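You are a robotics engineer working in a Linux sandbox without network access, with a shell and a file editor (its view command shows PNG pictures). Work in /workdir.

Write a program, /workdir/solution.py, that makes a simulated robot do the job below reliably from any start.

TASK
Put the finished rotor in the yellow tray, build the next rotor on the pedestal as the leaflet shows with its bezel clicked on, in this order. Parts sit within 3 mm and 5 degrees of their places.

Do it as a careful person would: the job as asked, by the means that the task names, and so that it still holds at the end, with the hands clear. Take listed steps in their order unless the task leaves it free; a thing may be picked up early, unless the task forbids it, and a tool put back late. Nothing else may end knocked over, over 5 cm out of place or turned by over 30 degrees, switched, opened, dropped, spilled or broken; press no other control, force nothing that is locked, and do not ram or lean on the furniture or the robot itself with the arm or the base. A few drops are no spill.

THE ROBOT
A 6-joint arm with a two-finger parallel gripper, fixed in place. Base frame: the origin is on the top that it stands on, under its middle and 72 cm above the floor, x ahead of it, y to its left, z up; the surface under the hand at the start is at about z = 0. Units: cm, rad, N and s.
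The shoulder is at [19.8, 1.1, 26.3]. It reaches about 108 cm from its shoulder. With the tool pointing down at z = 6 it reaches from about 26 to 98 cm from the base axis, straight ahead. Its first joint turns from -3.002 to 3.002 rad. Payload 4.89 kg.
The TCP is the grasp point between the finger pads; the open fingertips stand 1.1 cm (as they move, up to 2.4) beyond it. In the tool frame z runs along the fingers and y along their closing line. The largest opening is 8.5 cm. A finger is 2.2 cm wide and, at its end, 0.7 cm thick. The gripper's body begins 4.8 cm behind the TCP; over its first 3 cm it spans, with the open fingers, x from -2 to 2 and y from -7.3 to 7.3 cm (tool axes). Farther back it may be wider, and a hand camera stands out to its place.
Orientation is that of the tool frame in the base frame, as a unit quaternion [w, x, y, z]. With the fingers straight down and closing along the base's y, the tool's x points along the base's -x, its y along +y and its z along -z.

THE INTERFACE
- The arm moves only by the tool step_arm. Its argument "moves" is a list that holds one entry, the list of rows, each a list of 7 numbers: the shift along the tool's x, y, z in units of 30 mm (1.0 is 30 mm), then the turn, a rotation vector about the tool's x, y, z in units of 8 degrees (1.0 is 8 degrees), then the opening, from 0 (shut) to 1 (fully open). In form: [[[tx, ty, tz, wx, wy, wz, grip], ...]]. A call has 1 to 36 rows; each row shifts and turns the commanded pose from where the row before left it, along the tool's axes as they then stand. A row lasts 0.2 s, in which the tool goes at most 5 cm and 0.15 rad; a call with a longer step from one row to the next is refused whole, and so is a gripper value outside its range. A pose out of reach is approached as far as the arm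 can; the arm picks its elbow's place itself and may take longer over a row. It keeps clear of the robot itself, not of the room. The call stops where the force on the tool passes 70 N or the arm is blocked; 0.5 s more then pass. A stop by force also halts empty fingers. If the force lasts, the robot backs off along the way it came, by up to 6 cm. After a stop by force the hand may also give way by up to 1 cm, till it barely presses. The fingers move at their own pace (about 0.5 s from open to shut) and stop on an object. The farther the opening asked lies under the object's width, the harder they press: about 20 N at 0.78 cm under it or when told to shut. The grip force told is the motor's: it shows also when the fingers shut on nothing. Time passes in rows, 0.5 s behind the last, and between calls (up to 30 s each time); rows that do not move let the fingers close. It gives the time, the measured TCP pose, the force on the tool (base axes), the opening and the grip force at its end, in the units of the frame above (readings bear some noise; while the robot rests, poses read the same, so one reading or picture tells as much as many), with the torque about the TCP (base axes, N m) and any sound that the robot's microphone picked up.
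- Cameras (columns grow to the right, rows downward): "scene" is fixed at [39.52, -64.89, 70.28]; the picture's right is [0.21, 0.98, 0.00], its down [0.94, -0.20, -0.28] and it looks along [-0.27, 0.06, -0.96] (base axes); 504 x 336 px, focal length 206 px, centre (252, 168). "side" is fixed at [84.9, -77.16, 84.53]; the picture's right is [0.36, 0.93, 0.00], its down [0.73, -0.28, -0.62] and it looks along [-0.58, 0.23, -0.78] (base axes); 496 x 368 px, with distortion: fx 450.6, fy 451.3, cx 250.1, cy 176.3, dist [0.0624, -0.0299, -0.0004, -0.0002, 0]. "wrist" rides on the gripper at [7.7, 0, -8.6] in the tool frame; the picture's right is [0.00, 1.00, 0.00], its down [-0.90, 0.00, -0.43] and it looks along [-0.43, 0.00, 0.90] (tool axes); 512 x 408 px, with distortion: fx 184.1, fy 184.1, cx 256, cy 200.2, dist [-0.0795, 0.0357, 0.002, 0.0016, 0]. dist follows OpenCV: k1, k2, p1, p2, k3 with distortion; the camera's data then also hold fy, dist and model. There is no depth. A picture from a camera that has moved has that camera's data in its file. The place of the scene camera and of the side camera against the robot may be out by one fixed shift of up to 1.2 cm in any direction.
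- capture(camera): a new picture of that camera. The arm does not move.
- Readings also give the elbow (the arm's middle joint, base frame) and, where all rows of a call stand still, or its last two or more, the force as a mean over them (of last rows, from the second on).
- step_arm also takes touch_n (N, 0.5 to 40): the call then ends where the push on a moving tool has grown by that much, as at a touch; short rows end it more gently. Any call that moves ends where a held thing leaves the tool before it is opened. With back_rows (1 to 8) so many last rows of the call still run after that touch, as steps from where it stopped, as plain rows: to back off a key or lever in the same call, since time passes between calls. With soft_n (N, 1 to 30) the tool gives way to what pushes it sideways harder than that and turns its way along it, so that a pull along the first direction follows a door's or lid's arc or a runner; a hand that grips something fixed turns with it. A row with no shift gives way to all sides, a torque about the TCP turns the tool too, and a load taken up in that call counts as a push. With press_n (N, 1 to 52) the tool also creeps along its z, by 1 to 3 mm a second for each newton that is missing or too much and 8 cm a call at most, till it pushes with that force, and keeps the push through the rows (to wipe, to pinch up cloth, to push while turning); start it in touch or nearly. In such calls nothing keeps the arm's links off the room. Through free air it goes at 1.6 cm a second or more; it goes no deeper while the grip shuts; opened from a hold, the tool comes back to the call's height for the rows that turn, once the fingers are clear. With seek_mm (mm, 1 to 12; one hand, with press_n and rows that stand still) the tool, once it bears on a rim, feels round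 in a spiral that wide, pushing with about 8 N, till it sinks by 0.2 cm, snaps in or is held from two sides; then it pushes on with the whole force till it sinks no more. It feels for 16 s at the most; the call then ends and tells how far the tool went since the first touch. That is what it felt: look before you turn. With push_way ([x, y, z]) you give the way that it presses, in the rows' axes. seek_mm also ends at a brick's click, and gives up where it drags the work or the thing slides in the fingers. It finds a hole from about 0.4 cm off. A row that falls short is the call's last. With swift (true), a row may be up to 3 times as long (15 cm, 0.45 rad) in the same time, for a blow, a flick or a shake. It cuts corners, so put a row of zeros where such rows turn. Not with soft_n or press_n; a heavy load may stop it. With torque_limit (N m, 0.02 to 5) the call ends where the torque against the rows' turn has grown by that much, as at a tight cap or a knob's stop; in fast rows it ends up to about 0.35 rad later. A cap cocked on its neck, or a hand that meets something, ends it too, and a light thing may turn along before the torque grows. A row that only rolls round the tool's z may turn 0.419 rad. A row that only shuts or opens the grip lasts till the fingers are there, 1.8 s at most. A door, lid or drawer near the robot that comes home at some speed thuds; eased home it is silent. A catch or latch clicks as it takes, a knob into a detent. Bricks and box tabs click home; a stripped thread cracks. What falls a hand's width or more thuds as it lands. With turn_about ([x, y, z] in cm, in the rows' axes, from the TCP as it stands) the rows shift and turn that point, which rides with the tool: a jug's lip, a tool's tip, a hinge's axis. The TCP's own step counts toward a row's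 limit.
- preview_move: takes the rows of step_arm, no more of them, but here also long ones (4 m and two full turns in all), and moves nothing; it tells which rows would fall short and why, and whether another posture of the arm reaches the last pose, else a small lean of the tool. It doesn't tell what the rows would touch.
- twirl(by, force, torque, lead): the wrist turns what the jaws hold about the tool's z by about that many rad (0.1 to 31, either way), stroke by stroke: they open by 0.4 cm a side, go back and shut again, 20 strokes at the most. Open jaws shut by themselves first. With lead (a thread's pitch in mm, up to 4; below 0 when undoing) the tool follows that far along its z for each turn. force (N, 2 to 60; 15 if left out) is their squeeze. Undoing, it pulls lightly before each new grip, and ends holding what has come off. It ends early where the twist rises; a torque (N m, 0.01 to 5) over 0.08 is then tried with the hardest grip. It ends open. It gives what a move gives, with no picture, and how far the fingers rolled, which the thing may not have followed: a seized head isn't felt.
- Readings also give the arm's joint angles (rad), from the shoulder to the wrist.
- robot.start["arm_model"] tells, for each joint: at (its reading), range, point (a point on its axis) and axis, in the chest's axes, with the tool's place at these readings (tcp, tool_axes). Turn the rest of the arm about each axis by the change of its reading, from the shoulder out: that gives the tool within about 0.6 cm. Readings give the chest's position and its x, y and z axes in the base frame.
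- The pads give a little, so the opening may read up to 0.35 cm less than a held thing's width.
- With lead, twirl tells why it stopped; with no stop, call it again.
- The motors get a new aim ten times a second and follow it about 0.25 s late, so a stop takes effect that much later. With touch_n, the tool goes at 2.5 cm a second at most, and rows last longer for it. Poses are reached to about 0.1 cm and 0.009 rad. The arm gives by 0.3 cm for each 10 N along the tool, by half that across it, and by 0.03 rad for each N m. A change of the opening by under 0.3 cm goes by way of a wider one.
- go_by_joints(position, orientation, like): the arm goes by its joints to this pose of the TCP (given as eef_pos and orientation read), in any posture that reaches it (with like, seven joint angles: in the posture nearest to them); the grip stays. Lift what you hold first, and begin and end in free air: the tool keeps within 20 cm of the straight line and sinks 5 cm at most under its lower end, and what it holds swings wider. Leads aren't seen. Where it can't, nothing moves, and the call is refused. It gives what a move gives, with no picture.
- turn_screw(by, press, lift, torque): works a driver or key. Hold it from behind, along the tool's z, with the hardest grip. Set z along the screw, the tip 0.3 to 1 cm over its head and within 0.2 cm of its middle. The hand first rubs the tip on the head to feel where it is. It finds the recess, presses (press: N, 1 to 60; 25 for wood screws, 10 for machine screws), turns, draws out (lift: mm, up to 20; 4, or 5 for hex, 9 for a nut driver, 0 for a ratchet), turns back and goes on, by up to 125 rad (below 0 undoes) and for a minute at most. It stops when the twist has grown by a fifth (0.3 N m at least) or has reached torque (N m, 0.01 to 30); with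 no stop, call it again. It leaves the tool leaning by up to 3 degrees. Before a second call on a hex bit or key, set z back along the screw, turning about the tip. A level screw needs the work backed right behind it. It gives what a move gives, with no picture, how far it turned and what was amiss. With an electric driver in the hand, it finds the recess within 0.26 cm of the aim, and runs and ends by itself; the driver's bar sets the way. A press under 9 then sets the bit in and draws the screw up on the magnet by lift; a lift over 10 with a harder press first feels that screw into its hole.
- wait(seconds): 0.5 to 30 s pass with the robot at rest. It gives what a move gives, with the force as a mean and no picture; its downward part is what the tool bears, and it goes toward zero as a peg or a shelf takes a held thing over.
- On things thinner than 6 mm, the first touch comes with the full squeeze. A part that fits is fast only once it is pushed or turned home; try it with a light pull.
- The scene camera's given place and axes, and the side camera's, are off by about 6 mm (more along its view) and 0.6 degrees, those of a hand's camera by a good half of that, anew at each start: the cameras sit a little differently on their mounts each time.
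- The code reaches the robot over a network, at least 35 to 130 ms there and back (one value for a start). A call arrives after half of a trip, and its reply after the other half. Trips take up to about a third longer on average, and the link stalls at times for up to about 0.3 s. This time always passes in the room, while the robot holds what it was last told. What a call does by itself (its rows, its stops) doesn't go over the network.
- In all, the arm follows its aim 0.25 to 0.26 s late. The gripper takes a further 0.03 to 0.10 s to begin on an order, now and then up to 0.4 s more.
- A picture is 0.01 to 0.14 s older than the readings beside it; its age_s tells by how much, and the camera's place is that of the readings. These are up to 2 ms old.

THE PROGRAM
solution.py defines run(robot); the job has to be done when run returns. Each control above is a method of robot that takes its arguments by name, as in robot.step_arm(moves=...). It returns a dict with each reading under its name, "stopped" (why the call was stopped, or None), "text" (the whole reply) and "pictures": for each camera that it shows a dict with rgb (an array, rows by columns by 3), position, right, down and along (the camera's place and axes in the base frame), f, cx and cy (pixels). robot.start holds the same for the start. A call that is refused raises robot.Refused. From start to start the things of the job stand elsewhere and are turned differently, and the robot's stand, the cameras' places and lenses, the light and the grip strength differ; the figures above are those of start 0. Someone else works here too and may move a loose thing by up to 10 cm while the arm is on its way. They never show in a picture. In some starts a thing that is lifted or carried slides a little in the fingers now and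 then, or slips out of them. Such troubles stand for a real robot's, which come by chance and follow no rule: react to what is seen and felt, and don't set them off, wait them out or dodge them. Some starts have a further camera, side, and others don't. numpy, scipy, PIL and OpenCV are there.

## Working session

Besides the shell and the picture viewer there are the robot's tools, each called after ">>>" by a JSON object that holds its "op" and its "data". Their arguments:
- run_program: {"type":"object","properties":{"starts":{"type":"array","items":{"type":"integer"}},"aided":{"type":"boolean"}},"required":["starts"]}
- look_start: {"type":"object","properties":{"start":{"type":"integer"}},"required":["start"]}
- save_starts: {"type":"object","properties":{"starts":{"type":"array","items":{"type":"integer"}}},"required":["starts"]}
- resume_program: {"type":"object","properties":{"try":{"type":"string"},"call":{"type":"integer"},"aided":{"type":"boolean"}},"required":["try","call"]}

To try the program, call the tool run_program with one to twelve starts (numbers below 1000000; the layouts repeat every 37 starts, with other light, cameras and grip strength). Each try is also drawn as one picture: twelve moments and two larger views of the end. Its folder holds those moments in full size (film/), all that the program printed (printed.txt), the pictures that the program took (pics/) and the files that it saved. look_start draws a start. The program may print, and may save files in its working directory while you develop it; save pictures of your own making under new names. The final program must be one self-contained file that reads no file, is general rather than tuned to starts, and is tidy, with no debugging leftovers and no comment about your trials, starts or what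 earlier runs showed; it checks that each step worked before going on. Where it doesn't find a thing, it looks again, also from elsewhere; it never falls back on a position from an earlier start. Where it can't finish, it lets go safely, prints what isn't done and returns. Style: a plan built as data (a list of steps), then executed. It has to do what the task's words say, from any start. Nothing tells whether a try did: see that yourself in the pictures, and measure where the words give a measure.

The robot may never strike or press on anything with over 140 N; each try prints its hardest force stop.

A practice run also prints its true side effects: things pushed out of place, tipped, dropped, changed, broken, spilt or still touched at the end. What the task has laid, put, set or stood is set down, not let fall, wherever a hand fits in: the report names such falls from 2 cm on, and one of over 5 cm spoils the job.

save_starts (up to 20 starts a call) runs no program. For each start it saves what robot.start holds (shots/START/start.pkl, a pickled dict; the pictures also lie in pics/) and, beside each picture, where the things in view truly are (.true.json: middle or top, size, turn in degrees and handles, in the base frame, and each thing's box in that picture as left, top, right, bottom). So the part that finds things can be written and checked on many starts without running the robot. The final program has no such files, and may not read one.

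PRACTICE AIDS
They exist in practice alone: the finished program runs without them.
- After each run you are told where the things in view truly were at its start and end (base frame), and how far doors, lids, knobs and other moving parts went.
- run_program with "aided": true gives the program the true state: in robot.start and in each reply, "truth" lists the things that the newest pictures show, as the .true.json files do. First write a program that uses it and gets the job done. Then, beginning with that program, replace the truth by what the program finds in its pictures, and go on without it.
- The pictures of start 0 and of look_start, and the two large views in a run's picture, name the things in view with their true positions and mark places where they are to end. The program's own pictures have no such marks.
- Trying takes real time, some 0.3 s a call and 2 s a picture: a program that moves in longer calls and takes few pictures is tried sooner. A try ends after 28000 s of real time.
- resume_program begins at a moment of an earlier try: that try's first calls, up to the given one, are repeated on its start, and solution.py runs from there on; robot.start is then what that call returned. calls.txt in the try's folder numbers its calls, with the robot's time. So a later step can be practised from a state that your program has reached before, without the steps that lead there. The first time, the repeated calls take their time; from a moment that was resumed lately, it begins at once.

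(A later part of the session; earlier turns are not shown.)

>>> {"op": "run_program", "data": {"starts": [7,29], "aided": true}}

```text
start 7: the program ran to its end; ended at 162 s after 83 calls; force stops 0; side effects: none; picture: runs/021_start7/film.png
truly, at the start (base frame, cm): finished rotor middle [60.7, 29.8, 9.5], turned -135.0 degrees; yellow tray top [68.4, 48.8, 0.4], turned 117.0 degrees; aluminium sleeve middle [39.9, 28.2, 2.1], turned 73.0 degrees; moulded carrier middle [58.9, 15.1, 2.4], turned 85.0 degrees; drive stud middle [77.3, 35.5, 1.5], turned -49.0 degrees; drive stud middle [53.8, 39.3, 1.5], turned -13.0 degrees; drive stud middle [61.7, 38.5, 1.2], turned -26.0 degrees; steel hub middle [82.4, 42.8, 2.2], turned 77.0 degrees; tabbed bezel middle [89.2, 57.0, 1.4], turned -93.0 degrees; leaflet middle [79.3, 6.7, 13.3], turned -139.0 degrees; filter bowl middle [38.7, -7.6, 4.7], turned -135.0 degrees; baffle nut middle [29.6, 1.6, 0.8], turned -135.0 degrees
truly, at the end (base frame, cm): finished rotor middle [60.7, 29.8, 9.5], turned -135.0 degrees; yellow tray top [68.4, 48.8, 0.4], turned 117.0 degrees; aluminium sleeve middle [39.9, 28.2, 2.1], turned 73.0 degrees; moulded carrier middle [58.9, 15.1, 2.4], turned 85.0 degrees; drive stud middle [77.3, 35.5, 1.5], turned -49.0 degrees; drive stud middle [53.8, 39.3, 1.5], turned -13.0 degrees; drive stud middle [61.7, 38.5, 1.2], turned -26.0 degrees; steel hub middle [82.4, 42.8, 2.2], turned 77.0 degrees; tabbed bezel middle [89.2, 57.0, 1.4], turned -93.0 degrees; baffle nut middle [29.6, 1.6, 0.8], turned -135.0 degrees; yellow tray middle [68.4, 48.8, 1.0], turned 117.0 degrees; filter bowl middle [38.7, -7.6, 4.7], turned -135.0 degrees; leaflet middle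 [79.3, 6.7, 13.3], turned -139.0 degrees
first [68.1 39.1 32.6] [ 0.39  0.7   0.88  1.41  1.59 -0.13] 5.1
first [60.9 23.5 32.8] [ 0.2   0.35  1.43  1.6   1.63 -0.31] 3.7
first [50.9 40.6 32.7] [ 0.51  0.36  1.4   1.58  1.57 -0.01] 4.1
rotor [59.7 29.2 36.2] [ 0.3   0.42  1.23  1.39  1.63 -0.22] 3.1
rotor [52.8 39.2 33.1] [0.54 0.29 1.55 1.86 1.74 1.42] 5.2
rotor [64.9 18.4 33.2] [ 0.02  0.3   1.52  1.76  1.42 -1.9 ] 8.6
rotor [70.8 29.8 34. ] [ 0.24  0.57  1.09  1.58  1.55 -2.91] 4.4
ped [61.6 30.7 18.5] [ 0.34  0.59  1.44  1.78  1.69 -0.43] 6.4
ped [57.5 33.  17.4] [0.44 0.44 1.81 2.34 1.81 1.22] 5.6
ped [59.4 25.1 17.3] [ 0.1   0.35  1.97  2.42  1.31 -1.2 ] 8.4
ped [63.8 33.  17.5] [0.35 0.66 1.35 1.78 1.67 2.73] 9.6
survey [40.4 21.8 18.9] [ 0.16 -0.02  2.29  2.19  1.46  0.94] 6.0
survey [54.6  7.7 19. ] [-0.16  0.2   2.03  2.12  1.5   0.62] 3.6
survey [70.  23.3 18.9] [0.12 0.58 1.47 1.97 1.47 0.9 ] 4.0
survey [55.9 37.3 19.2] [0.38 0.45 1.69 2.08 1.45 1.15] 3.5
survey [71.5 53.  19.2] [0.48 0.96 0.78 1.71 1.44 1.27] 4.2
survey [84.3 37.4 19. ] [0.26 1.09 0.54 1.57 1.45 1.04] 3.6
survey [88.5 50.6 15.1] [0.46 1.24 0.48 2.06 1.77 0.51] 4.2
survey [77.4 61.6 16.9] [0.59 1.2  0.45 1.86 1.64 0.32] 3.0
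bezel [82.4 56.5 12.7] [0.53 1.2  0.61 2.12 1.72 0.43] 2.7
bezel [88.5 49.6 12.6] [ 0.31  1.31  0.36  1.84  1.22 -1.13] 5.5
bezel [84.4 53.7 13.4] [ 0.45  1.21  0.55  2.    1.53 -0.15] 4.3
stud [75.6 36.3  9.8] [0.35 0.86 1.3  2.28 1.69 0.74] 4.2
stud [77.1 34.6 10.1] [ 0.27  0.89  1.18  2.09  1.53 -1.06] 5.3
stud [77.5 35.6 10.1] [ 0.3   0.97  1.    1.88  1.58 -0.16] 4.4
stud [52.  39.7  9.8] [0.53 0.54 1.91 2.58 1.68 0.71] 3.9
stud [53.8 38.4 10. ] [ 0.44  0.55  1.84  2.41  1.52 -1.12] 5.9
stud [54.6 39.9 14.8] [ 0.49  0.62  1.48  1.84  1.62 -0.18] 4.1
stud [57.1 39.8 13.7] [0.5  0.55 1.76 2.42 1.69 0.76] 4.0
stud [61.2 33.  18.5] [ 0.31  0.48  1.67  2.17  1.53 -1.16] 5.9
stud [62.5 39.1 14.5] [ 0.43  0.75  1.27  1.76  1.62 -0.17] 4.4
hub [80.6 43.4 10.5] [0.4  1.04 0.92 2.07 1.68 0.76] 4.1
hub [82.3 42.  10.8] [ 0.34  1.09  0.77  1.89  1.54 -1.04] 5.7
hub [82.7 43.  10.8] [ 0.36  1.24  0.44  1.59  1.58 -0.15] 3.9
carrier [57.4 16.2 10.8] [0.1  0.41 2.11 2.66 1.68 0.69] 5.8
carrier [58.5 14.3 11. ] [-0.    0.41  2.04  2.47  1.53 -1.15] 5.8
carrier [60.7 15.6 10.8] [ 0.06  0.56  1.73  2.02  1.62 -0.21] 4.5
sleeve [38.1 28.6 10.5] [0.47 0.24 2.41 2.77 1.68 0.65] 4.0
sleeve [39.9 27.3 10.6] [ 0.34  0.23  2.35  2.59  1.52 -1.23] 5.7
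sleeve [41.3 29.4 10.4] [ 0.44  0.37  2.06  2.17  1.64 -0.25] 4.0

start 29: the program ran to its end; ended at 193 s after 88 calls; force stops 0; side effects: none; picture: runs/021_start29/film.png
truly, at the start (base frame, cm): finished rotor middle [19.3, -50.1, 9.5], turned 135.0 degrees; yellow tray top [38.7, -60.4, 0.4], turned -48.0 degrees; aluminium sleeve middle [37.1, -34.6, 2.1], turned -11.0 degrees; moulded carrier middle [-4.7, -41.0, 2.4], turned -13.0 degrees; drive stud middle [34.1, -75.2, 1.5], turned -169.0 degrees; drive stud middle [5.1, -59.2, 1.5], turned 22.0 degrees; drive stud middle [6.5, -54.8, 1.5], turned -2.0 degrees; tabbed bezel middle [47.8, -80.4, 1.4], turned 128.0 degrees; filter bowl middle [-18.2, -28.2, 4.7], turned 135.0 degrees; baffle nut middle [-9.0, -19.0, 0.8], turned 135.0 degrees
truly, at the end (base frame, cm): finished rotor middle [19.3, -50.1, 9.5], turned 135.0 degrees; yellow tray top [38.7, -60.4, 0.4], turned -48.0 degrees; aluminium sleeve middle [37.1, -34.6, 2.1], turned -11.0 degrees; moulded carrier middle [-4.7, -41.0, 2.4], turned -13.0 degrees; drive stud middle [34.1, -75.2, 1.5], turned -169.0 degrees; drive stud middle [5.1, -59.2, 1.5], turned 22.0 degrees; drive stud middle [6.5, -54.8, 1.5], turned -2.0 degrees; steel hub middle [12.7, -45.8, 2.2], turned 123.0 degrees; tabbed bezel middle [47.8, -80.4, 1.4], turned 128.0 degrees; yellow tray middle [38.7, -60.4, 1.0], turned -48.0 degrees
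  -48.6  36.2] [-1.53  0.16  1.58  1.49  1.68 -0.41] 2.8
rotor [ 28.9 -43.   32.8] [-1.28 -0.02  1.92  1.96  1.73  1.22] 4.4
rotor [  7.8 -53.7  33. ] [-1.86  0.13  1.72  1.75  1.43 -2.15] 6.8
rotor [ 22.1 -59.8  34. ] [-1.52  0.34  1.43  1.68  1.59  2.9 ] 10.7
ped [ 20.3 -50.9  18.4] [-1.48  0.36  1.81  1.96  1.74 -0.67] 6.9
ped [ 22.6 -46.9  17.6] [-1.4   0.2   2.18  2.53  1.78  0.94] 4.8
ped [ 14.5 -48.9  17.2] [-1.82  0.18  2.17  2.35  1.28 -1.56] 7.6
ped [ 22.5 -53.   17.4] [-1.44  0.42  1.75  1.97  1.73  2.5 ] 9.6
survey [ 14.9 -29.2  18.5] [-1.7  -0.32  2.56  2.26  1.61  1.01] 5.0
survey [  3.8 -42.   16.9] [-1.85  0.05  2.38  2.56  1.73  0.84] 2.9
survey [ 12.2 -59.4  18.8] [-1.72  0.42  1.73  2.05  1.5   0.63] 3.5
survey [ 27.2 -45.3  19. ] [-1.46  0.2   2.03  2.16  1.47  0.9 ] 3.1
survey [ 42.5 -61.   19.2] [-1.26  0.64  1.38  1.95  1.45  1.09] 3.6
survey [ 26.9 -73.5  19. ] [-1.5   0.78  1.12  1.81  1.47  0.85] 3.5
survey [ 45.6 -83.1  16.8] [-1.22  1.25  0.34  1.67  1.77  1.13] 3.7
survey [ 54.9 -73.7  19. ] [-1.17  1.16  0.41  1.52  1.45  1.18] 3.1
bezel [ 48.2 -80.1  10. ] [-1.24  1.28  0.4   1.67  1.57  0.73] 3.1
bezel [ 46.8 -80.3  10. ] [-1.26  1.21  0.55  1.79  1.53 -1.04] 5.7
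bezel [ 47.2 -79.5  10. ] [-1.25  1.15  0.7   1.92  1.56 -0.15] 4.1
stud [ 35.  -73.5   9.9] [-1.33  0.87  1.27  2.26  1.68  0.74] 3.6
stud [ 33.3 -75.    9.9] [-1.4   0.91  1.16  2.08  1.53 -1.06] 5.3
stud [ 34.2 -75.5  10.1] [-1.38  0.99  0.97  1.86  1.58 -0.17] 3.5
stud [  6.8 -57.8   9.9] [-1.74  0.49  2.    2.62  1.68  0.72] 3.9
stud [  4.4 -58.8  10.2] [-1.84  0.51  1.91  2.44  1.53 -1.13] 5.1
stud [  5.1 -59.5   9.9] [-1.8   0.56  1.8   2.26  1.59 -0.22] 3.9
stud [  8.2 -53.6  10. ] [-1.74  0.42  2.12  2.67  1.67  0.69] 4.0
stud [  5.8 -54.4  10. ] [-1.84  0.44  2.05  2.5   1.53 -1.15] 5.7
stud [  6.3 -55.1  10. ] [-1.8   0.48  1.92  2.31  1.6  -0.24] 3.8
hub [ 14.7 -41.2  14.8] [-1.66  0.08  2.43  2.66  1.61  0.29] 3.2
hub [  9.8 -44.2  15. ] [-1.82  0.13  2.28  2.43  1.52 -1.26] 5.5
hub [ 12.6 -44.4  15.4] [-1.71  0.18  2.18  2.27  1.6  -0.28] 3.9
carrier [  2.  -40.4  14. ] [-1.81  0.14  2.42  2.68  1.9   1.22] 4.5
carrier [ -0.9 -40.4  10.2] [-1.86  0.28  2.45  2.89  1.93  1.17] 3.0
carrier [ -1.8 -42.5  10.2] [-1.83  0.35  2.24  2.5   2.   -1.38] 6.4
sleeve [ 37.4 -32.7  10.3] [-1.04  0.28  2.35  2.76  1.68  0.66] 6.3
sleeve [ 36.2 -34.8  10.6] [-1.18  0.28  2.28  2.57  1.53 -1.21] 5.0
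sleeve [ 38.3 -35.9  10.6] [-1.09  0.41  1.99  2.13  1.64 -0.24] 3.5
```

>>> {"op": "run_program", "data": {"starts": [8,11,18,26,34,0,4,12,20,32], "aided": true}}

```text
start 8: the program ran to its end; ended at 155 s after 83 calls; force stops 0; side effects: none; picture: runs/022_start8/film.png
truly, at the start (base frame, cm): finished rotor middle [64.0, -26.8, 9.5], turned 180.0 degrees; yellow tray top [82.4, -19.7, 0.4], turned 77.0 degrees; aluminium sleeve middle [45.6, -14.8, 2.1], turned 6.0 degrees; moulded carrier middle [49.7, -40.6, 2.4], turned -55.0 degrees; drive stud middle [92.3, -49.0, 1.5], turned -168.0 degrees; drive stud middle [59.9, -39.3, 1.5], turned -110.0 degrees; drive stud middle [66.3, -13.0, 1.5], turned 32.0 degrees; steel hub middle [81.1, -35.8, 1.6], turned -58.0 degrees; tabbed bezel middle [106.1, -28.0, 1.4], turned 117.0 degrees; filter bowl middle [22.0, -37.8, 4.7], turned 180.0 degrees; baffle nut middle [22.0, -24.8, 0.8], turned 180.0 degrees; leaflet middle [5.0, -58.2, 13.3], turned 180.0 degrees; clogged element middle [-9.0, -38.8, 2.0], turned 180.0 degrees; element middle [-5.0, -22.8, 2.0], turned 180.0 degrees
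truly, at the end (base frame, cm): finished rotor middle [64.0, -26.8, 9.5], turned 180.0 degrees; yellow tray top [82.4, -19.7, 0.4], turned 77.0 degrees; aluminium sleeve middle [45.6, -14.8, 2.1], turned 6.0 degrees; moulded carrier middle [49.7, -40.6, 2.4], turned -55.0 degrees; drive stud middle [92.3, -49.0, 1.5], turned -168.0 degrees; drive stud middle [59.9, -39.3, 1.5], turned -110.0 degrees; drive stud middle [66.3, -13.0, 1.5], turned 32.0 degrees; steel hub middle [81.1, -35.8, 1.6], turned -58.0 degrees; tabbed bezel middle [106.1, -28.0, 1.4], turned 117.0 degrees; baffle nut middle [22.0, -24.8, 0.8], turned 180.0 degrees; filter bowl middle [22.0, -37.8, 4.7], turned 180.0 degrees; yellow tray middle [82.4, -19.7, 1.0], turned 77.0 degrees
.7 -26.3  36.1] [-0.62  0.46  1.18  1.38  1.65 -0.29] 3.4
rotor [ 65.8 -14.7  33.3] [-0.4   0.28  1.56  1.89  1.74  1.31] 5.2
rotor [ 58.2 -37.6  32.7] [-0.9   0.37  1.42  1.72  1.42 -1.97] 7.7
rotor [ 70.7 -34.2  34.2] [-0.68  0.62  1.    1.53  1.56 -2.97] 4.4
ped [ 65.4 -26.8  18.4] [-0.58  0.62  1.4   1.79  1.72 -0.56] 5.4
ped [ 63.9 -22.3  17.4] [-0.5   0.45  1.81  2.38  1.79  1.06] 4.6
ped [ 59.8 -29.3  17.4] [-0.83  0.4   1.88  2.35  1.29 -1.35] 7.0
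ped [ 68.4 -26.7  17.4] [-0.56  0.68  1.32  1.78  1.7   2.6 ] 8.3
survey [ 44.1 -18.1  19. ] [-0.82  0.03  2.23  2.17  1.49  0.75] 4.6
survey [ 43.9 -38.1  19. ] [-1.07  0.3   1.89  2.07  1.5   0.5 ] 3.1
survey [ 66.  -38.   18.9] [-0.79  0.65  1.34  1.9   1.48  0.78] 3.3
survey [ 66.1 -18.2  19. ] [-0.55  0.46  1.66  2.06  1.46  1.02] 2.9
survey [ 87.8 -17.9  18.9] [-0.41  0.97  0.78  1.69  1.46  1.15] 3.6
survey [ 86.1 -38.   18.9] [-0.62  1.21  0.3   1.44  1.46  0.94] 2.9
survey [ 98.3 -31.9  15.1] [-0.43  1.27  0.42  2.05  1.74  0.42] 3.3
survey [ 98.  -16.2  17. ] [-0.31  1.15  0.55  1.92  1.61  0.21] 2.8
bezel [101.3 -23.   12.9] [-0.34  1.36  0.28  1.95  1.72  0.44] 2.6
bezel [ 98.9 -29.9  12.4] [-0.52  1.28  0.46  2.03  1.3  -0.72] 5.0
bezel [ 98.7 -25.9  12.3] [-0.43  1.16  0.75  2.34  1.5  -0.14] 3.3
stud [ 90.8 -42.4  13. ] [-0.54  1.27  0.44  1.94  1.83  0.82] 4.1
stud [ 87.1 -48.9  13.7] [-0.72  1.26  0.4   1.82  1.42 -0.72] 4.1
stud [ 87.3 -46.1  13.5] [-0.67  1.14  0.68  2.07  1.53 -0.15] 3.3
stud [ 59.8 -37.3  10. ] [-0.77  0.62  1.76  2.5   1.69  0.72] 3.6
stud [ 59.1 -39.7   9.9] [-0.86  0.64  1.67  2.33  1.53 -1.1 ] 4.6
stud [ 60.1 -39.5  10.1] [-0.83  0.69  1.54  2.14  1.59 -0.19] 3.3
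stud [ 65.5 -11.4  10. ] [-0.37  0.54  1.91  2.57  1.68  0.71] 4.5
stud [ 65.5 -13.4  10. ] [-0.46  0.55  1.85  2.42  1.53 -1.13] 4.7
stud [ 66.6 -13.1  10. ] [-0.42  0.6   1.71  2.22  1.59 -0.21] 3.9
hub [ 80.8 -34.1  10.1] [-0.56  0.94  1.14  2.19  1.68  0.76] 3.7
hub [ 80.2 -36.1  10. ] [-0.63  0.97  1.03  2.02  1.53 -1.05] 5.6
hub [ 82.4 -37.1   9.9] [-0.62  1.32  0.28  1.34  1.52  0.16] 4.4
carrier [ 49.8 -38.8  11. ] [-0.91  0.48  1.97  2.58  1.68  0.7 ] 5.4
carrier [ 48.9 -40.7  11. ] [-1.01  0.5   1.9   2.42  1.53 -1.13] 5.2
carrier [ 51.  -41.9  10.6] [-0.95  0.65  1.57  1.96  1.62 -0.2 ] 3.6
sleeve [ 44.9 -12.9  10.4] [-0.59  0.21  2.47  2.8   1.67  0.63] 3.6
sleeve [ 45.  -15.2  10.8] [-0.72  0.19  2.39  2.59  1.53 -1.24] 6.4
sleeve [ 47.3 -15.5  10.5] [-0.63  0.33  2.11  2.18  1.64 -0.26] 3.8

start 11: the program ran to its end; ended at 164 s after 82 calls; force stops 0; side effects: none; picture: runs/022_start11/film.png
truly, at the start (base frame, cm): finished rotor middle [21.8, 54.0, 9.5], turned -90.0 degrees; yellow tray top [21.0, 69.9, 0.4], turned 105.0 degrees; aluminium sleeve middle [6.3, 40.0, 2.1], turned -149.0 degrees; moulded carrier middle [33.1, 47.6, 2.4], turned -85.0 degrees; drive stud middle [18.6, 99.1, 1.5], turned 45.0 degrees; drive stud middle [16.2, 47.6, 1.4], turned -45.0 degrees; drive stud middle [26.6, 31.3, 1.5], turned 82.0 degrees; steel hub middle [2.6, 63.4, 2.2], turned 177.0 degrees; tabbed bezel middle [32.0, 97.2, 1.4], turned 21.0 degrees; leaflet middle [52.8, 54.2, 13.3], turned -93.0 degrees; filter bowl middle [32.8, 12.0, 4.7], turned -90.0 degrees
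truly, at the end (base frame, cm): finished rotor middle [21.8, 54.0, 9.5], turned -90.0 degrees; yellow tray top [21.0, 69.9, 0.4], turned 105.0 degrees; aluminium sleeve middle [6.3, 40.0, 2.1], turned -149.0 degrees; moulded carrier middle [33.1, 47.6, 2.4], turned -85.0 degrees; drive stud middle [18.6, 99.1, 1.5], turned 45.0 degrees; drive stud middle [16.2, 47.6, 1.4], turned -45.0 degrees; drive stud middle [26.6, 31.3, 1.5], turned 82.0 degrees; steel hub middle [2.6, 63.4, 2.2], turned 177.0 degrees; tabbed bezel middle [32.0, 97.2, 1.4], turned 21.0 degrees; yellow tray middle [21.0, 69.9, 1.0], turned 105.0 degrees
first [20.1 65.8 32.6] [ 1.17  0.53  1.16  1.51  1.59 -0.1 ] 5.1
first [25.7 49.6 32.5] [ 0.96  0.2   1.63  1.66  1.62 -0.3 ] 3.1
first [ 6.6 55.4 32.8] [1.31 0.24 1.57 1.63 1.56 0.04] 3.8
rotor [21.4 53.  36.1] [ 1.07  0.28  1.42  1.43  1.63 -0.2 ] 3.3
rotor [ 9.8 55.4 33.1] [1.33 0.16 1.71 1.89 1.74 1.46] 4.4
rotor [32.6 48.6 33. ] [ 0.75  0.15  1.71  1.8   1.41 -1.92] 7.5
rotor [29.2 60.8 34.1] [ 0.99  0.41  1.32  1.65  1.55 -2.9 ] 4.0
ped [21.8 55.4 18.3] [ 1.11  0.47  1.65  1.87  1.69 -0.45] 5.0
ped [17.4 53.9 17.5] [1.22 0.33 1.99 2.4  1.81 1.21] 5.3
ped [24.2 49.8 17.3] [ 0.83  0.23  2.14  2.47  1.3  -1.25] 6.1
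ped [21.8 58.6 17.5] [1.13 0.54 1.56 1.86 1.68 2.71] 8.7
survey [13.1 34.  18.9] [ 0.89 -0.19  2.43  2.16  1.47  0.88] 4.8
survey [32.9 33.9 18.9] [0.55 0.07 2.18 2.14 1.5  0.55] 3.1
survey [33.1 56.1 19.2] [0.86 0.46 1.66 2.03 1.47 0.86] 3.4
survey [13.2 56.2 19. ] [1.15 0.33 1.87 2.15 1.45 1.16] 2.8
survey [12.9 77.9 19.1] [1.27 0.79 1.11 1.86 1.45 1.27] 3.2
survey [33.4 75.8 19. ] [1.02 0.88 0.95 1.76 1.46 1.02] 3.3
survey [28.6 90.4 16.9] [1.21 1.17 0.51 1.87 1.68 0.51] 3.8
survey [16.  95.2 19.4] [1.27 1.23 0.35 1.79 1.35 2.34] 4.2
bezel [27.2 92.5 12.7] [1.24 1.2  0.62 2.13 1.72 0.43] 4.7
bezel [36.3 91.1 12.5] [ 1.02  1.31  0.37  1.84  1.21 -1.14] 4.6
bezel [30.4 91.5 13.3] [ 1.16  1.19  0.58  2.03  1.54 -0.15] 3.6
stud [12.9 95.5 13. ] [1.42 1.33 0.3  1.87 1.82 0.82] 3.3
stud [20.6 94.1 13.8] [ 1.24  1.28  0.35  1.8   1.43 -0.71] 5.0
stud [17.9 93.3 13.4] [ 1.29  1.17  0.62  2.03  1.53 -0.15] 3.0
stud [12.  45.4 13.7] [1.2  0.2  2.31 2.65 1.68 0.7 ] 5.4
stud [18.1 45.1 14.4] [ 1.    0.2   2.23  2.44  1.53 -1.23] 5.8
stud [15.8 46.4  9.8] [ 1.06  0.32  2.28  2.67  1.54 -0.3 ] 4.0
stud [24.7 31.   9.9] [0.72 0.14 2.6  2.88 1.67 0.6 ] 3.6
stud [27.  30.6 10. ] [ 0.57  0.12  2.52  2.65  1.53 -1.29] 5.5
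stud [26.7 31.6 10.1] [ 0.65  0.16  2.42  2.49  1.6  -0.34] 3.3
hub [ 1.1 62.  10.4] [1.48 0.56 1.86 2.54 1.68 0.72] 5.1
hub [ 3.5 62.9 10.8] [ 1.38  0.56  1.78  2.37  1.53 -1.11] 5.3
hub [ 2.4 65.3 10.5] [ 1.44  0.73  1.43  1.89  1.62 -0.18] 4.5
carrier [31.2 47.5 10.8] [0.88 0.41 2.12 2.65 1.68 0.7 ] 5.5
carrier [33.4 46.5 10.8] [ 0.77  0.41  2.05  2.48  1.53 -1.16] 5.9
carrier [33.9 49.3 10.9] [ 0.84  0.56  1.72  2.01  1.63 -0.2 ] 3.6
sleeve [ 4.9 38.7 10.3] [1.31 0.17 2.54 2.85 1.67 0.61] 4.5
sleeve [ 6.9 39.5 10.7] [ 1.18  0.15  2.45  2.61  1.53 -1.26] 5.5
sleeve [ 6.4 41.8 10.4] [ 1.28  0.29  2.18  2.22  1.65 -0.27] 3.5

start 18: the program ran to its end; ended at 166 s after 83 calls; force stops 0; side effects: none; picture: runs/022_start18/film.png
truly, at the start (base frame, cm): finished rotor middle [19.3, -50.1, 9.5], turned 135.0 degrees; yellow tray top [36.9, -55.8, 0.4], turned 72.0 degrees; aluminium sleeve middle [28.0, -36.4, 2.1], turned 146.0 degrees; moulded carrier middle [9.6, -56.1, 2.4], turned -159.0 degrees; drive stud middle [20.2, -86.1, 1.5], turned 144.0 degrees; drive stud middle [29.9, -85.2, 0.7], turned 42.0 degrees; drive stud middle [35.8, -93.0, 1.5], turned -175.0 degrees; steel hub middle [3.9, -46.4, 2.2], turned -1.0 degrees; tabbed bezel middle [43.2, -76.0, 1.4], turned 121.0 degrees
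truly, at the end (base frame, cm): finished rotor middle [19.3, -50.1, 9.5], turned 135.0 degrees; yellow tray top [36.9, -55.8, 0.4], turned 72.0 degrees; aluminium sleeve middle [28.0, -36.4, 2.1], turned 146.0 degrees; moulded carrier middle [9.6, -56.1, 2.4], turned -159.0 degrees; drive stud middle [20.2, -86.1, 1.5], turned 144.0 degrees; drive stud middle [29.9, -85.2, 0.7], turned 42.0 degrees; drive stud middle [35.8, -93.0, 1.5], turned -175.0 degrees; steel hub middle [3.9, -46.4, 2.2], turned -1.0 degrees; tabbed bezel middle [43.2, -76.0, 1.4], turned 121.0 degrees; yellow tray middle [36.9, -55.8, 1.0], turned 72.0 degrees; baffle nut middle [-9.0, -19.0, 0.8], turned 135.0 degrees
8 -49.1  36.2] [-1.53  0.17  1.56  1.48  1.68 -0.41] 3.4
rotor [ 29.  -42.8  33.1] [-1.28 -0.02  1.92  1.95  1.73  1.22] 5.1
rotor [  7.6 -53.6  33. ] [-1.86  0.13  1.71  1.75  1.43 -2.16] 8.3
rotor [ 22.3 -59.9  34.1] [-1.52  0.34  1.43  1.69  1.59  2.91] 10.5
ped [ 20.1 -51.   18.4] [-1.48  0.36  1.82  1.96  1.74 -0.68] 7.2
ped [ 22.6 -46.9  17.4] [-1.4   0.21  2.18  2.53  1.78  0.94] 4.7
ped [ 14.5 -49.   17.3] [-1.82  0.18  2.18  2.37  1.28 -1.56] 6.4
ped [ 22.4 -53.1  17.4] [-1.44  0.43  1.75  1.97  1.73  2.5 ] 9.2
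survey [ 15.  -29.2  18.5] [-1.7  -0.33  2.56  2.26  1.61  1.01] 4.2
survey [  3.4 -42.   16.7] [-1.86  0.05  2.38  2.58  1.74  0.83] 3.2
survey [ 12.9 -59.4  18.9] [-1.71  0.42  1.72  2.04  1.49  0.64] 3.4
survey [ 26.8 -45.2  19.2] [-1.46  0.19  2.03  2.14  1.47  0.89] 2.8
survey [ 42.6 -61.   19. ] [-1.26  0.64  1.37  1.95  1.46  1.09] 3.8
survey [ 26.8 -73.7  19.1] [-1.5   0.78  1.12  1.81  1.47  0.85] 3.4
survey [ 45.5 -83.3  16.8] [-1.22  1.25  0.33  1.68  1.77  1.12] 3.8
survey [ 55.2 -73.4  19.2] [-1.17  1.16  0.41  1.52  1.45  1.19] 2.9
bezel [ 43.4 -75.6   9.9] [-1.27  1.04  0.88  1.92  1.56  0.72] 3.0
bezel [ 42.4 -76.   10. ] [-1.3   1.02  0.94  1.98  1.53 -1.06] 4.8
bezel [ 43.4 -76.2   9.9] [-1.27  1.12  0.7   1.73  1.58 -0.15] 3.5
stud [ 21.3 -84.7   9.9] [-1.52  1.04  0.94  2.09  1.69  0.75] 3.7
stud [ 20.8 -86.6  10.1] [-1.52  1.23  0.5   1.66  1.68 -0.98] 5.7
stud [ 20.4 -86.3  10.1] [-1.54  1.2   0.54  1.68  1.64 -0.84] 2.4
stud [ 32.6 -81.4  13.2] [-1.38  0.99  0.94  2.05  1.69  0.79] 4.3
stud [ 27.  -83.8  13.6] [-1.49  1.05  0.78  1.84  1.53 -1.07] 4.2
stud [ 29.5 -83.9  14. ] [-1.45  1.18  0.48  1.57  1.59 -0.15] 3.6
stud [ 36.9 -88.4  14.1] [-1.36  1.25  0.4   1.8   1.64  0.42] 3.0
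stud [ 30.8 -91.   13.6] [-1.5   1.31  0.28  1.69  1.38 -1.1 ] 5.4
stud [ 34.1 -87.4  13.5] [-1.42  1.08  0.8   2.13  1.53 -0.15] 3.9
hub [  5.4 -45.4  10.5] [-1.83  0.28  2.35  2.75  1.67  0.65] 5.3
hub [  4.2 -46.8  10.9] [-1.84  0.32  2.17  2.42  1.69 -1.09] 5.1
hub [  4.5 -48.2  10.4] [-1.81  0.4   2.01  2.19  1.71 -0.52] 3.8
carrier [ 10.9 -54.7  10.9] [-1.68  0.43  2.08  2.63  1.68  0.69] 4.5
carrier [  8.8 -55.7  10.9] [-1.78  0.44  2.    2.46  1.53 -1.15] 5.3
carrier [  9.7 -57.9  10.7] [-1.72  0.58  1.69  2.01  1.63 -0.2 ] 5.1
sleeve [ 28.6 -34.6  10.8] [-1.26  0.2   2.45  2.78  1.66  0.64] 5.3
sleeve [ 27.3 -36.4  10.5] [-1.39  0.21  2.39  2.61  1.53 -1.24] 6.1
sleeve [ 28.9 -38.   10.5] [-1.3   0.34  2.1   2.17  1.64 -0.26] 4.5

start 26: the program ran to its end; ended at 166 s after 84 calls; force stops 0; side effects: none; picture: runs/022_start26/film.png
truly, at the start (base frame, cm): finished rotor middle [22.8, -53.6, 9.5], turned 135.0 degrees; yellow tray top [39.5, -63.6, 0.4], turned -134.0 degrees; aluminium sleeve middle [34.4, -42.3, 2.1], turned 125.0 degrees; moulded carrier middle [11.5, -58.9, 2.4], turned 3.0 degrees; drive stud middle [31.8, -78.0, 1.5], turned 166.0 degrees; drive stud middle [31.1, -71.9, 1.5], turned 175.0 degrees; drive stud middle [26.0, -61.4, 1.5], turned 29.0 degrees; steel hub middle [27.3, -86.4, 1.7], turned 143.0 degrees; tabbed bezel middle [50.7, -81.1, 1.4], turned -76.0 degrees; yellow tray middle [39.5, -63.6, 1.0], turned -134.0 degrees
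truly, at the end (base frame, cm): finished rotor middle [22.8, -53.6, 9.5], turned 135.0 degrees; yellow tray top [39.5, -63.6, 0.4], turned -134.0 degrees; aluminium sleeve middle [34.4, -42.3, 2.1], turned 125.0 degrees; moulded carrier middle [11.5, -58.9, 2.4], turned 3.0 degrees; drive stud middle [31.8, -78.0, 1.5], turned 166.0 degrees; drive stud middle [31.1, -71.9, 1.5], turned 175.0 degrees; drive stud middle [26.0, -61.4, 1.5], turned 29.0 degrees; steel hub middle [27.3, -86.4, 1.7], turned 143.0 degrees; tabbed bezel middle [50.7, -81.1, 1.4], turned -76.0 degrees; yellow tray middle [39.5, -63.6, 1.0], turned -134.0 degrees
3 -52.4  36.2] [-1.46  0.26  1.45  1.47  1.69 -0.44] 3.6
rotor [ 31.9 -45.5  33.1] [-1.24  0.06  1.83  1.96  1.72  1.17] 5.2
rotor [ 11.4 -58.3  33.1] [-1.77  0.25  1.57  1.72  1.43 -2.16] 8.5
rotor [ 26.6 -63.   34.1] [-1.45  0.44  1.28  1.64  1.59  2.88] 10.4
ped [ 23.8 -54.6  18.3] [-1.42  0.46  1.67  1.91  1.73 -0.62] 7.1
ped [ 26.  -50.5  17.5] [-1.35  0.3   2.05  2.48  1.79  1.  ] 4.5
ped [ 18.  -52.4  17.3] [-1.73  0.26  2.08  2.37  1.28 -1.47] 6.6
ped [ 26.  -56.7  17.6] [-1.4   0.52  1.59  1.9   1.72  2.55] 8.3
survey [ 14.9 -33.3  19.1] [-1.76 -0.18  2.41  2.13  1.5   0.59] 5.2
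survey [  5.  -43.   16.6] [-1.85  0.06  2.4   2.64  1.67  0.5 ] 2.8
survey [ 16.3 -63.   18.9] [-1.65  0.5   1.6   2.    1.49  0.7 ] 3.5
survey [ 30.4 -48.7  19.3] [-1.4   0.29  1.9   2.12  1.46  0.95] 2.9
survey [ 46.  -64.3  18.9] [-1.23  0.74  1.19  1.88  1.45  1.12] 3.9
survey [ 30.3 -77.1  19. ] [-1.46  0.89  0.91  1.73  1.47  0.89] 3.4
survey [ 46.4 -85.   16.9] [-1.23  1.29  0.26  1.7   1.72  0.77] 3.2
survey [ 59.4 -73.6  18.3] [-1.08  1.25  0.26  1.54  1.61  0.92] 3.3
bezel [ 52.4 -76.6  13.9] [-1.14  1.11  0.69  1.91  1.69  0.79] 2.9
bezel [ 49.8 -81.2  10. ] [-1.23  1.33  0.3   1.66  1.53 -1.04] 5.2
bezel [ 50.2 -80.    9.8] [-1.22  1.24  0.51  1.82  1.56 -0.15] 3.1
stud [ 32.6 -76.4   9.9] [-1.37  0.91  1.2   2.23  1.68  0.76] 3.4
stud [ 31.2 -77.6   9.9] [-1.44  0.95  1.07  2.04  1.53 -1.06] 4.3
stud [ 31.8 -78.4  10.1] [-1.41  1.04  0.86  1.81  1.59 -0.16] 3.5
stud [ 32.1 -70.2   9.8] [-1.36  0.79  1.43  2.34  1.68  0.74] 3.5
stud [ 30.2 -71.6  10. ] [-1.44  0.81  1.34  2.17  1.53 -1.07] 4.5
stud [ 31.2 -72.3  10.1] [-1.41  0.88  1.17  1.96  1.58 -0.17] 3.1
stud [ 30.2 -54.9  18.1] [-1.33  0.39  1.87  2.37  1.69  0.79] 3.9
stud [ 26.1 -62.   10. ] [-1.45  0.67  1.58  2.13  1.62 -0.37] 5.1
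stud [ 26.3 -62.4  14.8] [-1.44  0.68  1.38  1.8   1.62 -0.18] 4.6
hub [ 28.4 -84.9  10.2] [-1.44  1.08  0.84  2.04  1.69  0.76] 4.1
hub [ 26.7 -86.   10.1] [-1.5   1.14  0.68  1.86  1.53 -1.04] 5.5
hub [ 27.4 -86.7  10.4] [-1.48  1.36  0.2   1.46  1.58 -0.15] 3.9
carrier [ 13.  -57.8  10.8] [-1.64  0.48  1.98  2.59  1.68  0.71] 5.7
carrier [ 10.7 -58.2  10.9] [-1.74  0.48  1.92  2.44  1.54 -1.13] 5.1
carrier [ 11.7 -60.7  10.8] [-1.68  0.64  1.58  1.95  1.62 -0.2 ] 5.0
sleeve [ 34.9 -40.5  10.5] [-1.17  0.35  2.23  2.71  1.68  0.67] 5.2
sleeve [ 33.6 -42.3  10.5] [-1.28  0.36  2.15  2.53  1.53 -1.17] 6.3
sleeve [ 35.5 -43.7  10.5] [-1.2   0.49  1.86  2.08  1.64 -0.22] 3.9

start 34: the program ran to its end; ended at 165 s after 84 calls; force stops 0; side effects: none; picture: runs/022_start34/film.png
truly, at the start (base frame, cm): finished rotor middle [59.0, -26.8, 9.5], turned 180.0 degrees; yellow tray top [78.7, -20.2, 0.4], turned -33.0 degrees; aluminium sleeve middle [38.3, -38.0, 2.1], turned -30.0 degrees; moulded carrier middle [55.2, -37.6, 2.4], turned -106.0 degrees; drive stud middle [92.5, -51.3, 1.5], turned 74.0 degrees; drive stud middle [57.5, -17.3, 1.5], turned -122.0 degrees; drive stud middle [82.2, -38.1, 1.5], turned 110.0 degrees; steel hub middle [76.0, -36.2, 1.6], turned -115.0 degrees; tabbed bezel middle [98.5, -21.3, 1.4], turned 70.0 degrees; filter bowl middle [17.0, -37.8, 4.7], turned 180.0 degrees; leaflet middle [0.0, -58.2, 13.3], turned 180.0 degrees; baffle nut middle [17.0, -24.8, 0.8], turned 180.0 degrees; clogged element middle [-14.0, -38.8, 2.0], turned 180.0 degrees
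truly, at the end (base frame, cm): finished rotor middle [59.0, -26.8, 9.5], turned 180.0 degrees; yellow tray top [78.7, -20.2, 0.4], turned -33.0 degrees; aluminium sleeve middle [38.3, -38.0, 2.1], turned -30.0 degrees; moulded carrier middle [55.2, -37.6, 2.4], turned -106.0 degrees; drive stud middle [92.5, -51.3, 1.5], turned 74.0 degrees; drive stud middle [57.5, -17.3, 1.5], turned -122.0 degrees; drive stud middle [82.2, -38.1, 1.5], turned 110.0 degrees; steel hub middle [76.0, -36.2, 1.6], turned -115.0 degrees; tabbed bezel middle [98.5, -21.3, 1.4], turned 70.0 degrees; filter bowl middle [17.0, -37.8, 4.7], turned 180.0 degrees; baffle nut middle [17.0, -24.8, 0.8], turned 180.0 degrees; leaflet middle [66.8, -57.1, 13.3], turned -177.0 degrees; leaflet middle [0.0, -58.2, 13.3], turned 180.0 degrees; yellow tray middle [78.7, -20.2, 1.0], turned -33.0 degrees
.7 -26.4  36.2] [-0.67  0.35  1.33  1.42  1.66 -0.32] 3.1
rotor [ 61.  -14.9  33. ] [-0.43  0.18  1.69  1.92  1.73  1.3 ] 4.8
rotor [ 53.  -37.3  33.3] [-0.96  0.27  1.54  1.74  1.42 -2.02] 6.4
rotor [ 67.8 -31.8  34.1] [-0.66  0.52  1.16  1.6   1.58  2.99] 8.6
ped [ 60.2 -26.8  18.4] [-0.62  0.52  1.57  1.86  1.73 -0.61] 6.7
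ped [ 59.  -22.3  17.5] [-0.54  0.36  1.96  2.45  1.79  1.01] 4.3
ped [ 54.7 -29.2  17.3] [-0.9   0.32  2.    2.35  1.29 -1.42] 6.5
ped [ 63.6 -26.8  17.4] [-0.59  0.59  1.48  1.86  1.72  2.57] 8.5
survey [ 38.9 -18.1  19. ] [-0.92 -0.09  2.34  2.15  1.49  0.65] 4.6
survey [ 39.1 -38.1  18.9] [-1.15  0.23  1.98  2.09  1.52  0.41] 3.0
survey [ 61.  -38.   19.1] [-0.84  0.56  1.49  1.96  1.48  0.72] 3.3
survey [ 61.  -18.   18.9] [-0.6   0.36  1.81  2.1   1.46  0.97] 3.2
survey [ 83.2 -18.1  18.9] [-0.44  0.83  1.03  1.81  1.46  1.13] 3.3
survey [ 80.9 -38.   18.9] [-0.66  0.99  0.73  1.64  1.46  0.91] 3.0
survey [ 95.  -34.   16.9] [-0.48  1.28  0.3   1.78  1.65  0.38] 3.3
survey [ 98.1 -12.2  17. ] [-0.23  1.27  0.28  1.67  1.76  0.98] 2.9
bezel [ 96.2 -17.1  13.7] [-0.3   1.2   0.51  1.83  1.69  0.79] 2.4
bezel [ 95.4 -22.1  14.4] [-0.4   1.3   0.25  1.59  1.54 -0.7 ] 4.1
bezel [ 97.4 -21.2   9.9] [-0.37  1.39  0.2   1.67  1.56 -0.15] 2.6
stud [ 89.2 -45.1  12.8] [-0.6   1.18  0.64  2.13  1.72  0.44] 3.5
stud [ 88.4 -47.9  13.7] [-0.66  1.25  0.43  1.91  1.58  0.05] 2.5
stud [ 88.7 -46.8  13.6] [-0.64  1.23  0.5   1.97  1.63  0.23] 2.2
stud [ 57.  -15.5   9.7] [-0.5   0.43  2.13  2.69  1.68  0.69] 4.9
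stud [ 54.7 -19.   14.4] [-0.65  0.3   2.08  2.4   1.52 -1.2 ] 5.5
stud [ 58.3 -17.5  14.8] [-0.54  0.47  1.75  1.96  1.63 -0.21] 4.2
stud [ 81.9 -36.3   9.8] [-0.57  0.99  1.04  2.14  1.68  0.76] 4.3
stud [ 81.4 -38.4  10. ] [-0.64  1.02  0.92  1.97  1.53 -1.05] 5.3
stud [ 82.5 -38.3  10. ] [-0.61  1.14  0.65  1.7   1.59 -0.15] 3.7
hub [ 75.7 -34.4  10.2] [-0.6   0.84  1.32  2.28  1.68  0.74] 3.4
hub [ 75.  -36.4  10. ] [-0.67  0.87  1.24  2.13  1.53 -1.06] 5.3
hub [ 77.7 -37.2   9.9] [-0.63  1.12  0.68  1.54  1.61 -0.15] 3.9
carrier [ 55.2 -35.4  10.7] [-0.8   0.52  1.91  2.55  1.68  0.72] 4.4
carrier [ 54.4 -38.   11.1] [-0.9   0.54  1.83  2.38  1.54 -1.12] 5.7
carrier [ 56.6 -38.8  10.7] [-0.85  0.69  1.49  1.91  1.62 -0.19] 3.6
sleeve [ 38.6 -36.   10.6] [-1.06  0.33  2.26  2.72  1.68  0.67] 4.7
sleeve [ 37.5 -38.   10.5] [-1.18  0.34  2.18  2.53  1.53 -1.18] 5.3
sleeve [ 39.6 -39.5  10.5] [-1.1   0.47  1.89  2.1   1.63 -0.22] 3.3

start 0: the program ran to its end; ended at 171 s after 84 calls; force stops 0; side effects: none; picture: runs/022_start0/film.png
truly, at the start (base frame, cm): finished rotor middle [19.2, -50.1, 9.5], turned 135.0 degrees; yellow tray top [35.1, -57.0, 0.4], turned 82.0 degrees; aluminium sleeve middle [23.6, -28.2, 2.1], turned 30.0 degrees; moulded carrier middle [-5.9, -38.7, 2.4], turned -13.0 degrees; drive stud middle [53.9, -70.9, 1.5], turned -165.0 degrees; drive stud middle [28.1, -42.7, 1.5], turned -168.0 degrees; drive stud middle [17.1, -72.1, 1.5], turned 94.0 degrees; steel hub middle [8.8, -58.2, 2.2], turned 95.0 degrees; tabbed bezel middle [36.7, -87.7, 1.4], turned -56.0 degrees; yellow tray middle [35.1, -57.0, 1.0], turned 82.0 degrees
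truly, at the end (base frame, cm): finished rotor middle [19.2, -50.1, 9.5], turned 135.0 degrees; yellow tray top [35.1, -57.0, 0.4], turned 82.0 degrees; aluminium sleeve middle [23.6, -28.2, 2.1], turned 30.0 degrees; moulded carrier middle [-5.9, -38.7, 2.4], turned -13.0 degrees; drive stud middle [53.9, -70.9, 1.5], turned -165.0 degrees; drive stud middle [28.1, -42.7, 1.5], turned -168.0 degrees; drive stud middle [17.1, -72.1, 1.5], turned 94.0 degrees; steel hub middle [8.8, -58.2, 2.2], turned 95.0 degrees; tabbed bezel middle [36.7, -87.7, 1.4], turned -56.0 degrees; yellow tray middle [35.1, -57.0, 1.0], turned 82.0 degrees; baffle nut middle [-9.1, -19.0, 0.8], turned 135.0 degrees; filter bowl middle [-18.2, -28.1, 4.7], turned 135.0 degrees
6 -49.1  36. ] [-1.52  0.16  1.58  1.5   1.7  -0.49] 3.9
rotor [ 28.3 -42.   33. ] [-1.29 -0.06  1.95  1.97  1.72  1.12] 5.2
rotor [  7.9 -54.5  33. ] [-1.84  0.16  1.68  1.74  1.44 -2.23] 7.9
rotor [ 22.9 -59.6  34.2] [-1.5   0.33  1.43  1.69  1.59  2.83] 10.8
ped [ 20.1 -51.1  18.3] [-1.48  0.37  1.81  1.96  1.74 -0.67] 7.3
ped [ 22.4 -46.9  17.5] [-1.41  0.2   2.18  2.53  1.77  0.93] 4.4
ped [ 14.7 -48.6  17.4] [-1.82  0.17  2.19  2.37  1.29 -1.55] 6.3
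ped [ 22.2 -53.3  17.4] [-1.45  0.42  1.75  1.97  1.72  2.49] 9.2
survey [ 14.9 -29.2  18.3] [-1.69 -0.32  2.56  2.27  1.61  1.01] 4.7
survey [  3.3 -42.1  16.9] [-1.86  0.05  2.38  2.58  1.73  0.83] 3.3
survey [ 12.8 -59.4  19.2] [-1.72  0.42  1.72  2.03  1.49  0.64] 3.4
survey [ 26.6 -45.2  18.9] [-1.47  0.2   2.04  2.16  1.47  0.89] 3.4
survey [ 42.4 -61.1  18.9] [-1.26  0.64  1.38  1.96  1.46  1.09] 3.4
survey [ 26.9 -73.6  18.9] [-1.5   0.78  1.12  1.82  1.47  0.85] 3.2
survey [ 45.5 -83.1  16.9] [-1.22  1.24  0.34  1.68  1.77  1.12] 4.1
survey [ 55.1 -73.6  19. ] [-1.17  1.16  0.41  1.52  1.45  1.19] 2.8
bezel [ 39.1 -83.6  13.9] [-1.31  1.12  0.66  1.9   1.69  0.79] 3.6
bezel [ 35.8 -87.4   9.8] [-1.4   1.36  0.25  1.63  1.53 -1.04] 4.4
bezel [ 36.4 -86.6   9.9] [-1.38  1.25  0.48  1.8   1.56 -0.15] 4.0
stud [ 54.5 -68.8   9.8] [-1.08  0.99  1.04  2.15  1.69  0.76] 3.2
stud [ 52.9 -71.2  10.1] [-1.16  1.04  0.88  1.95  1.53 -1.05] 4.6
stud [ 54.  -71.   10.1] [-1.13  1.15  0.64  1.7   1.59 -0.15] 3.5
stud [ 28.8 -41.2   9.9] [-1.3   0.32  2.31  2.76  1.67  0.66] 4.7
stud [ 27.4 -42.6   9.9] [-1.41  0.32  2.22  2.55  1.53 -1.54] 5.7
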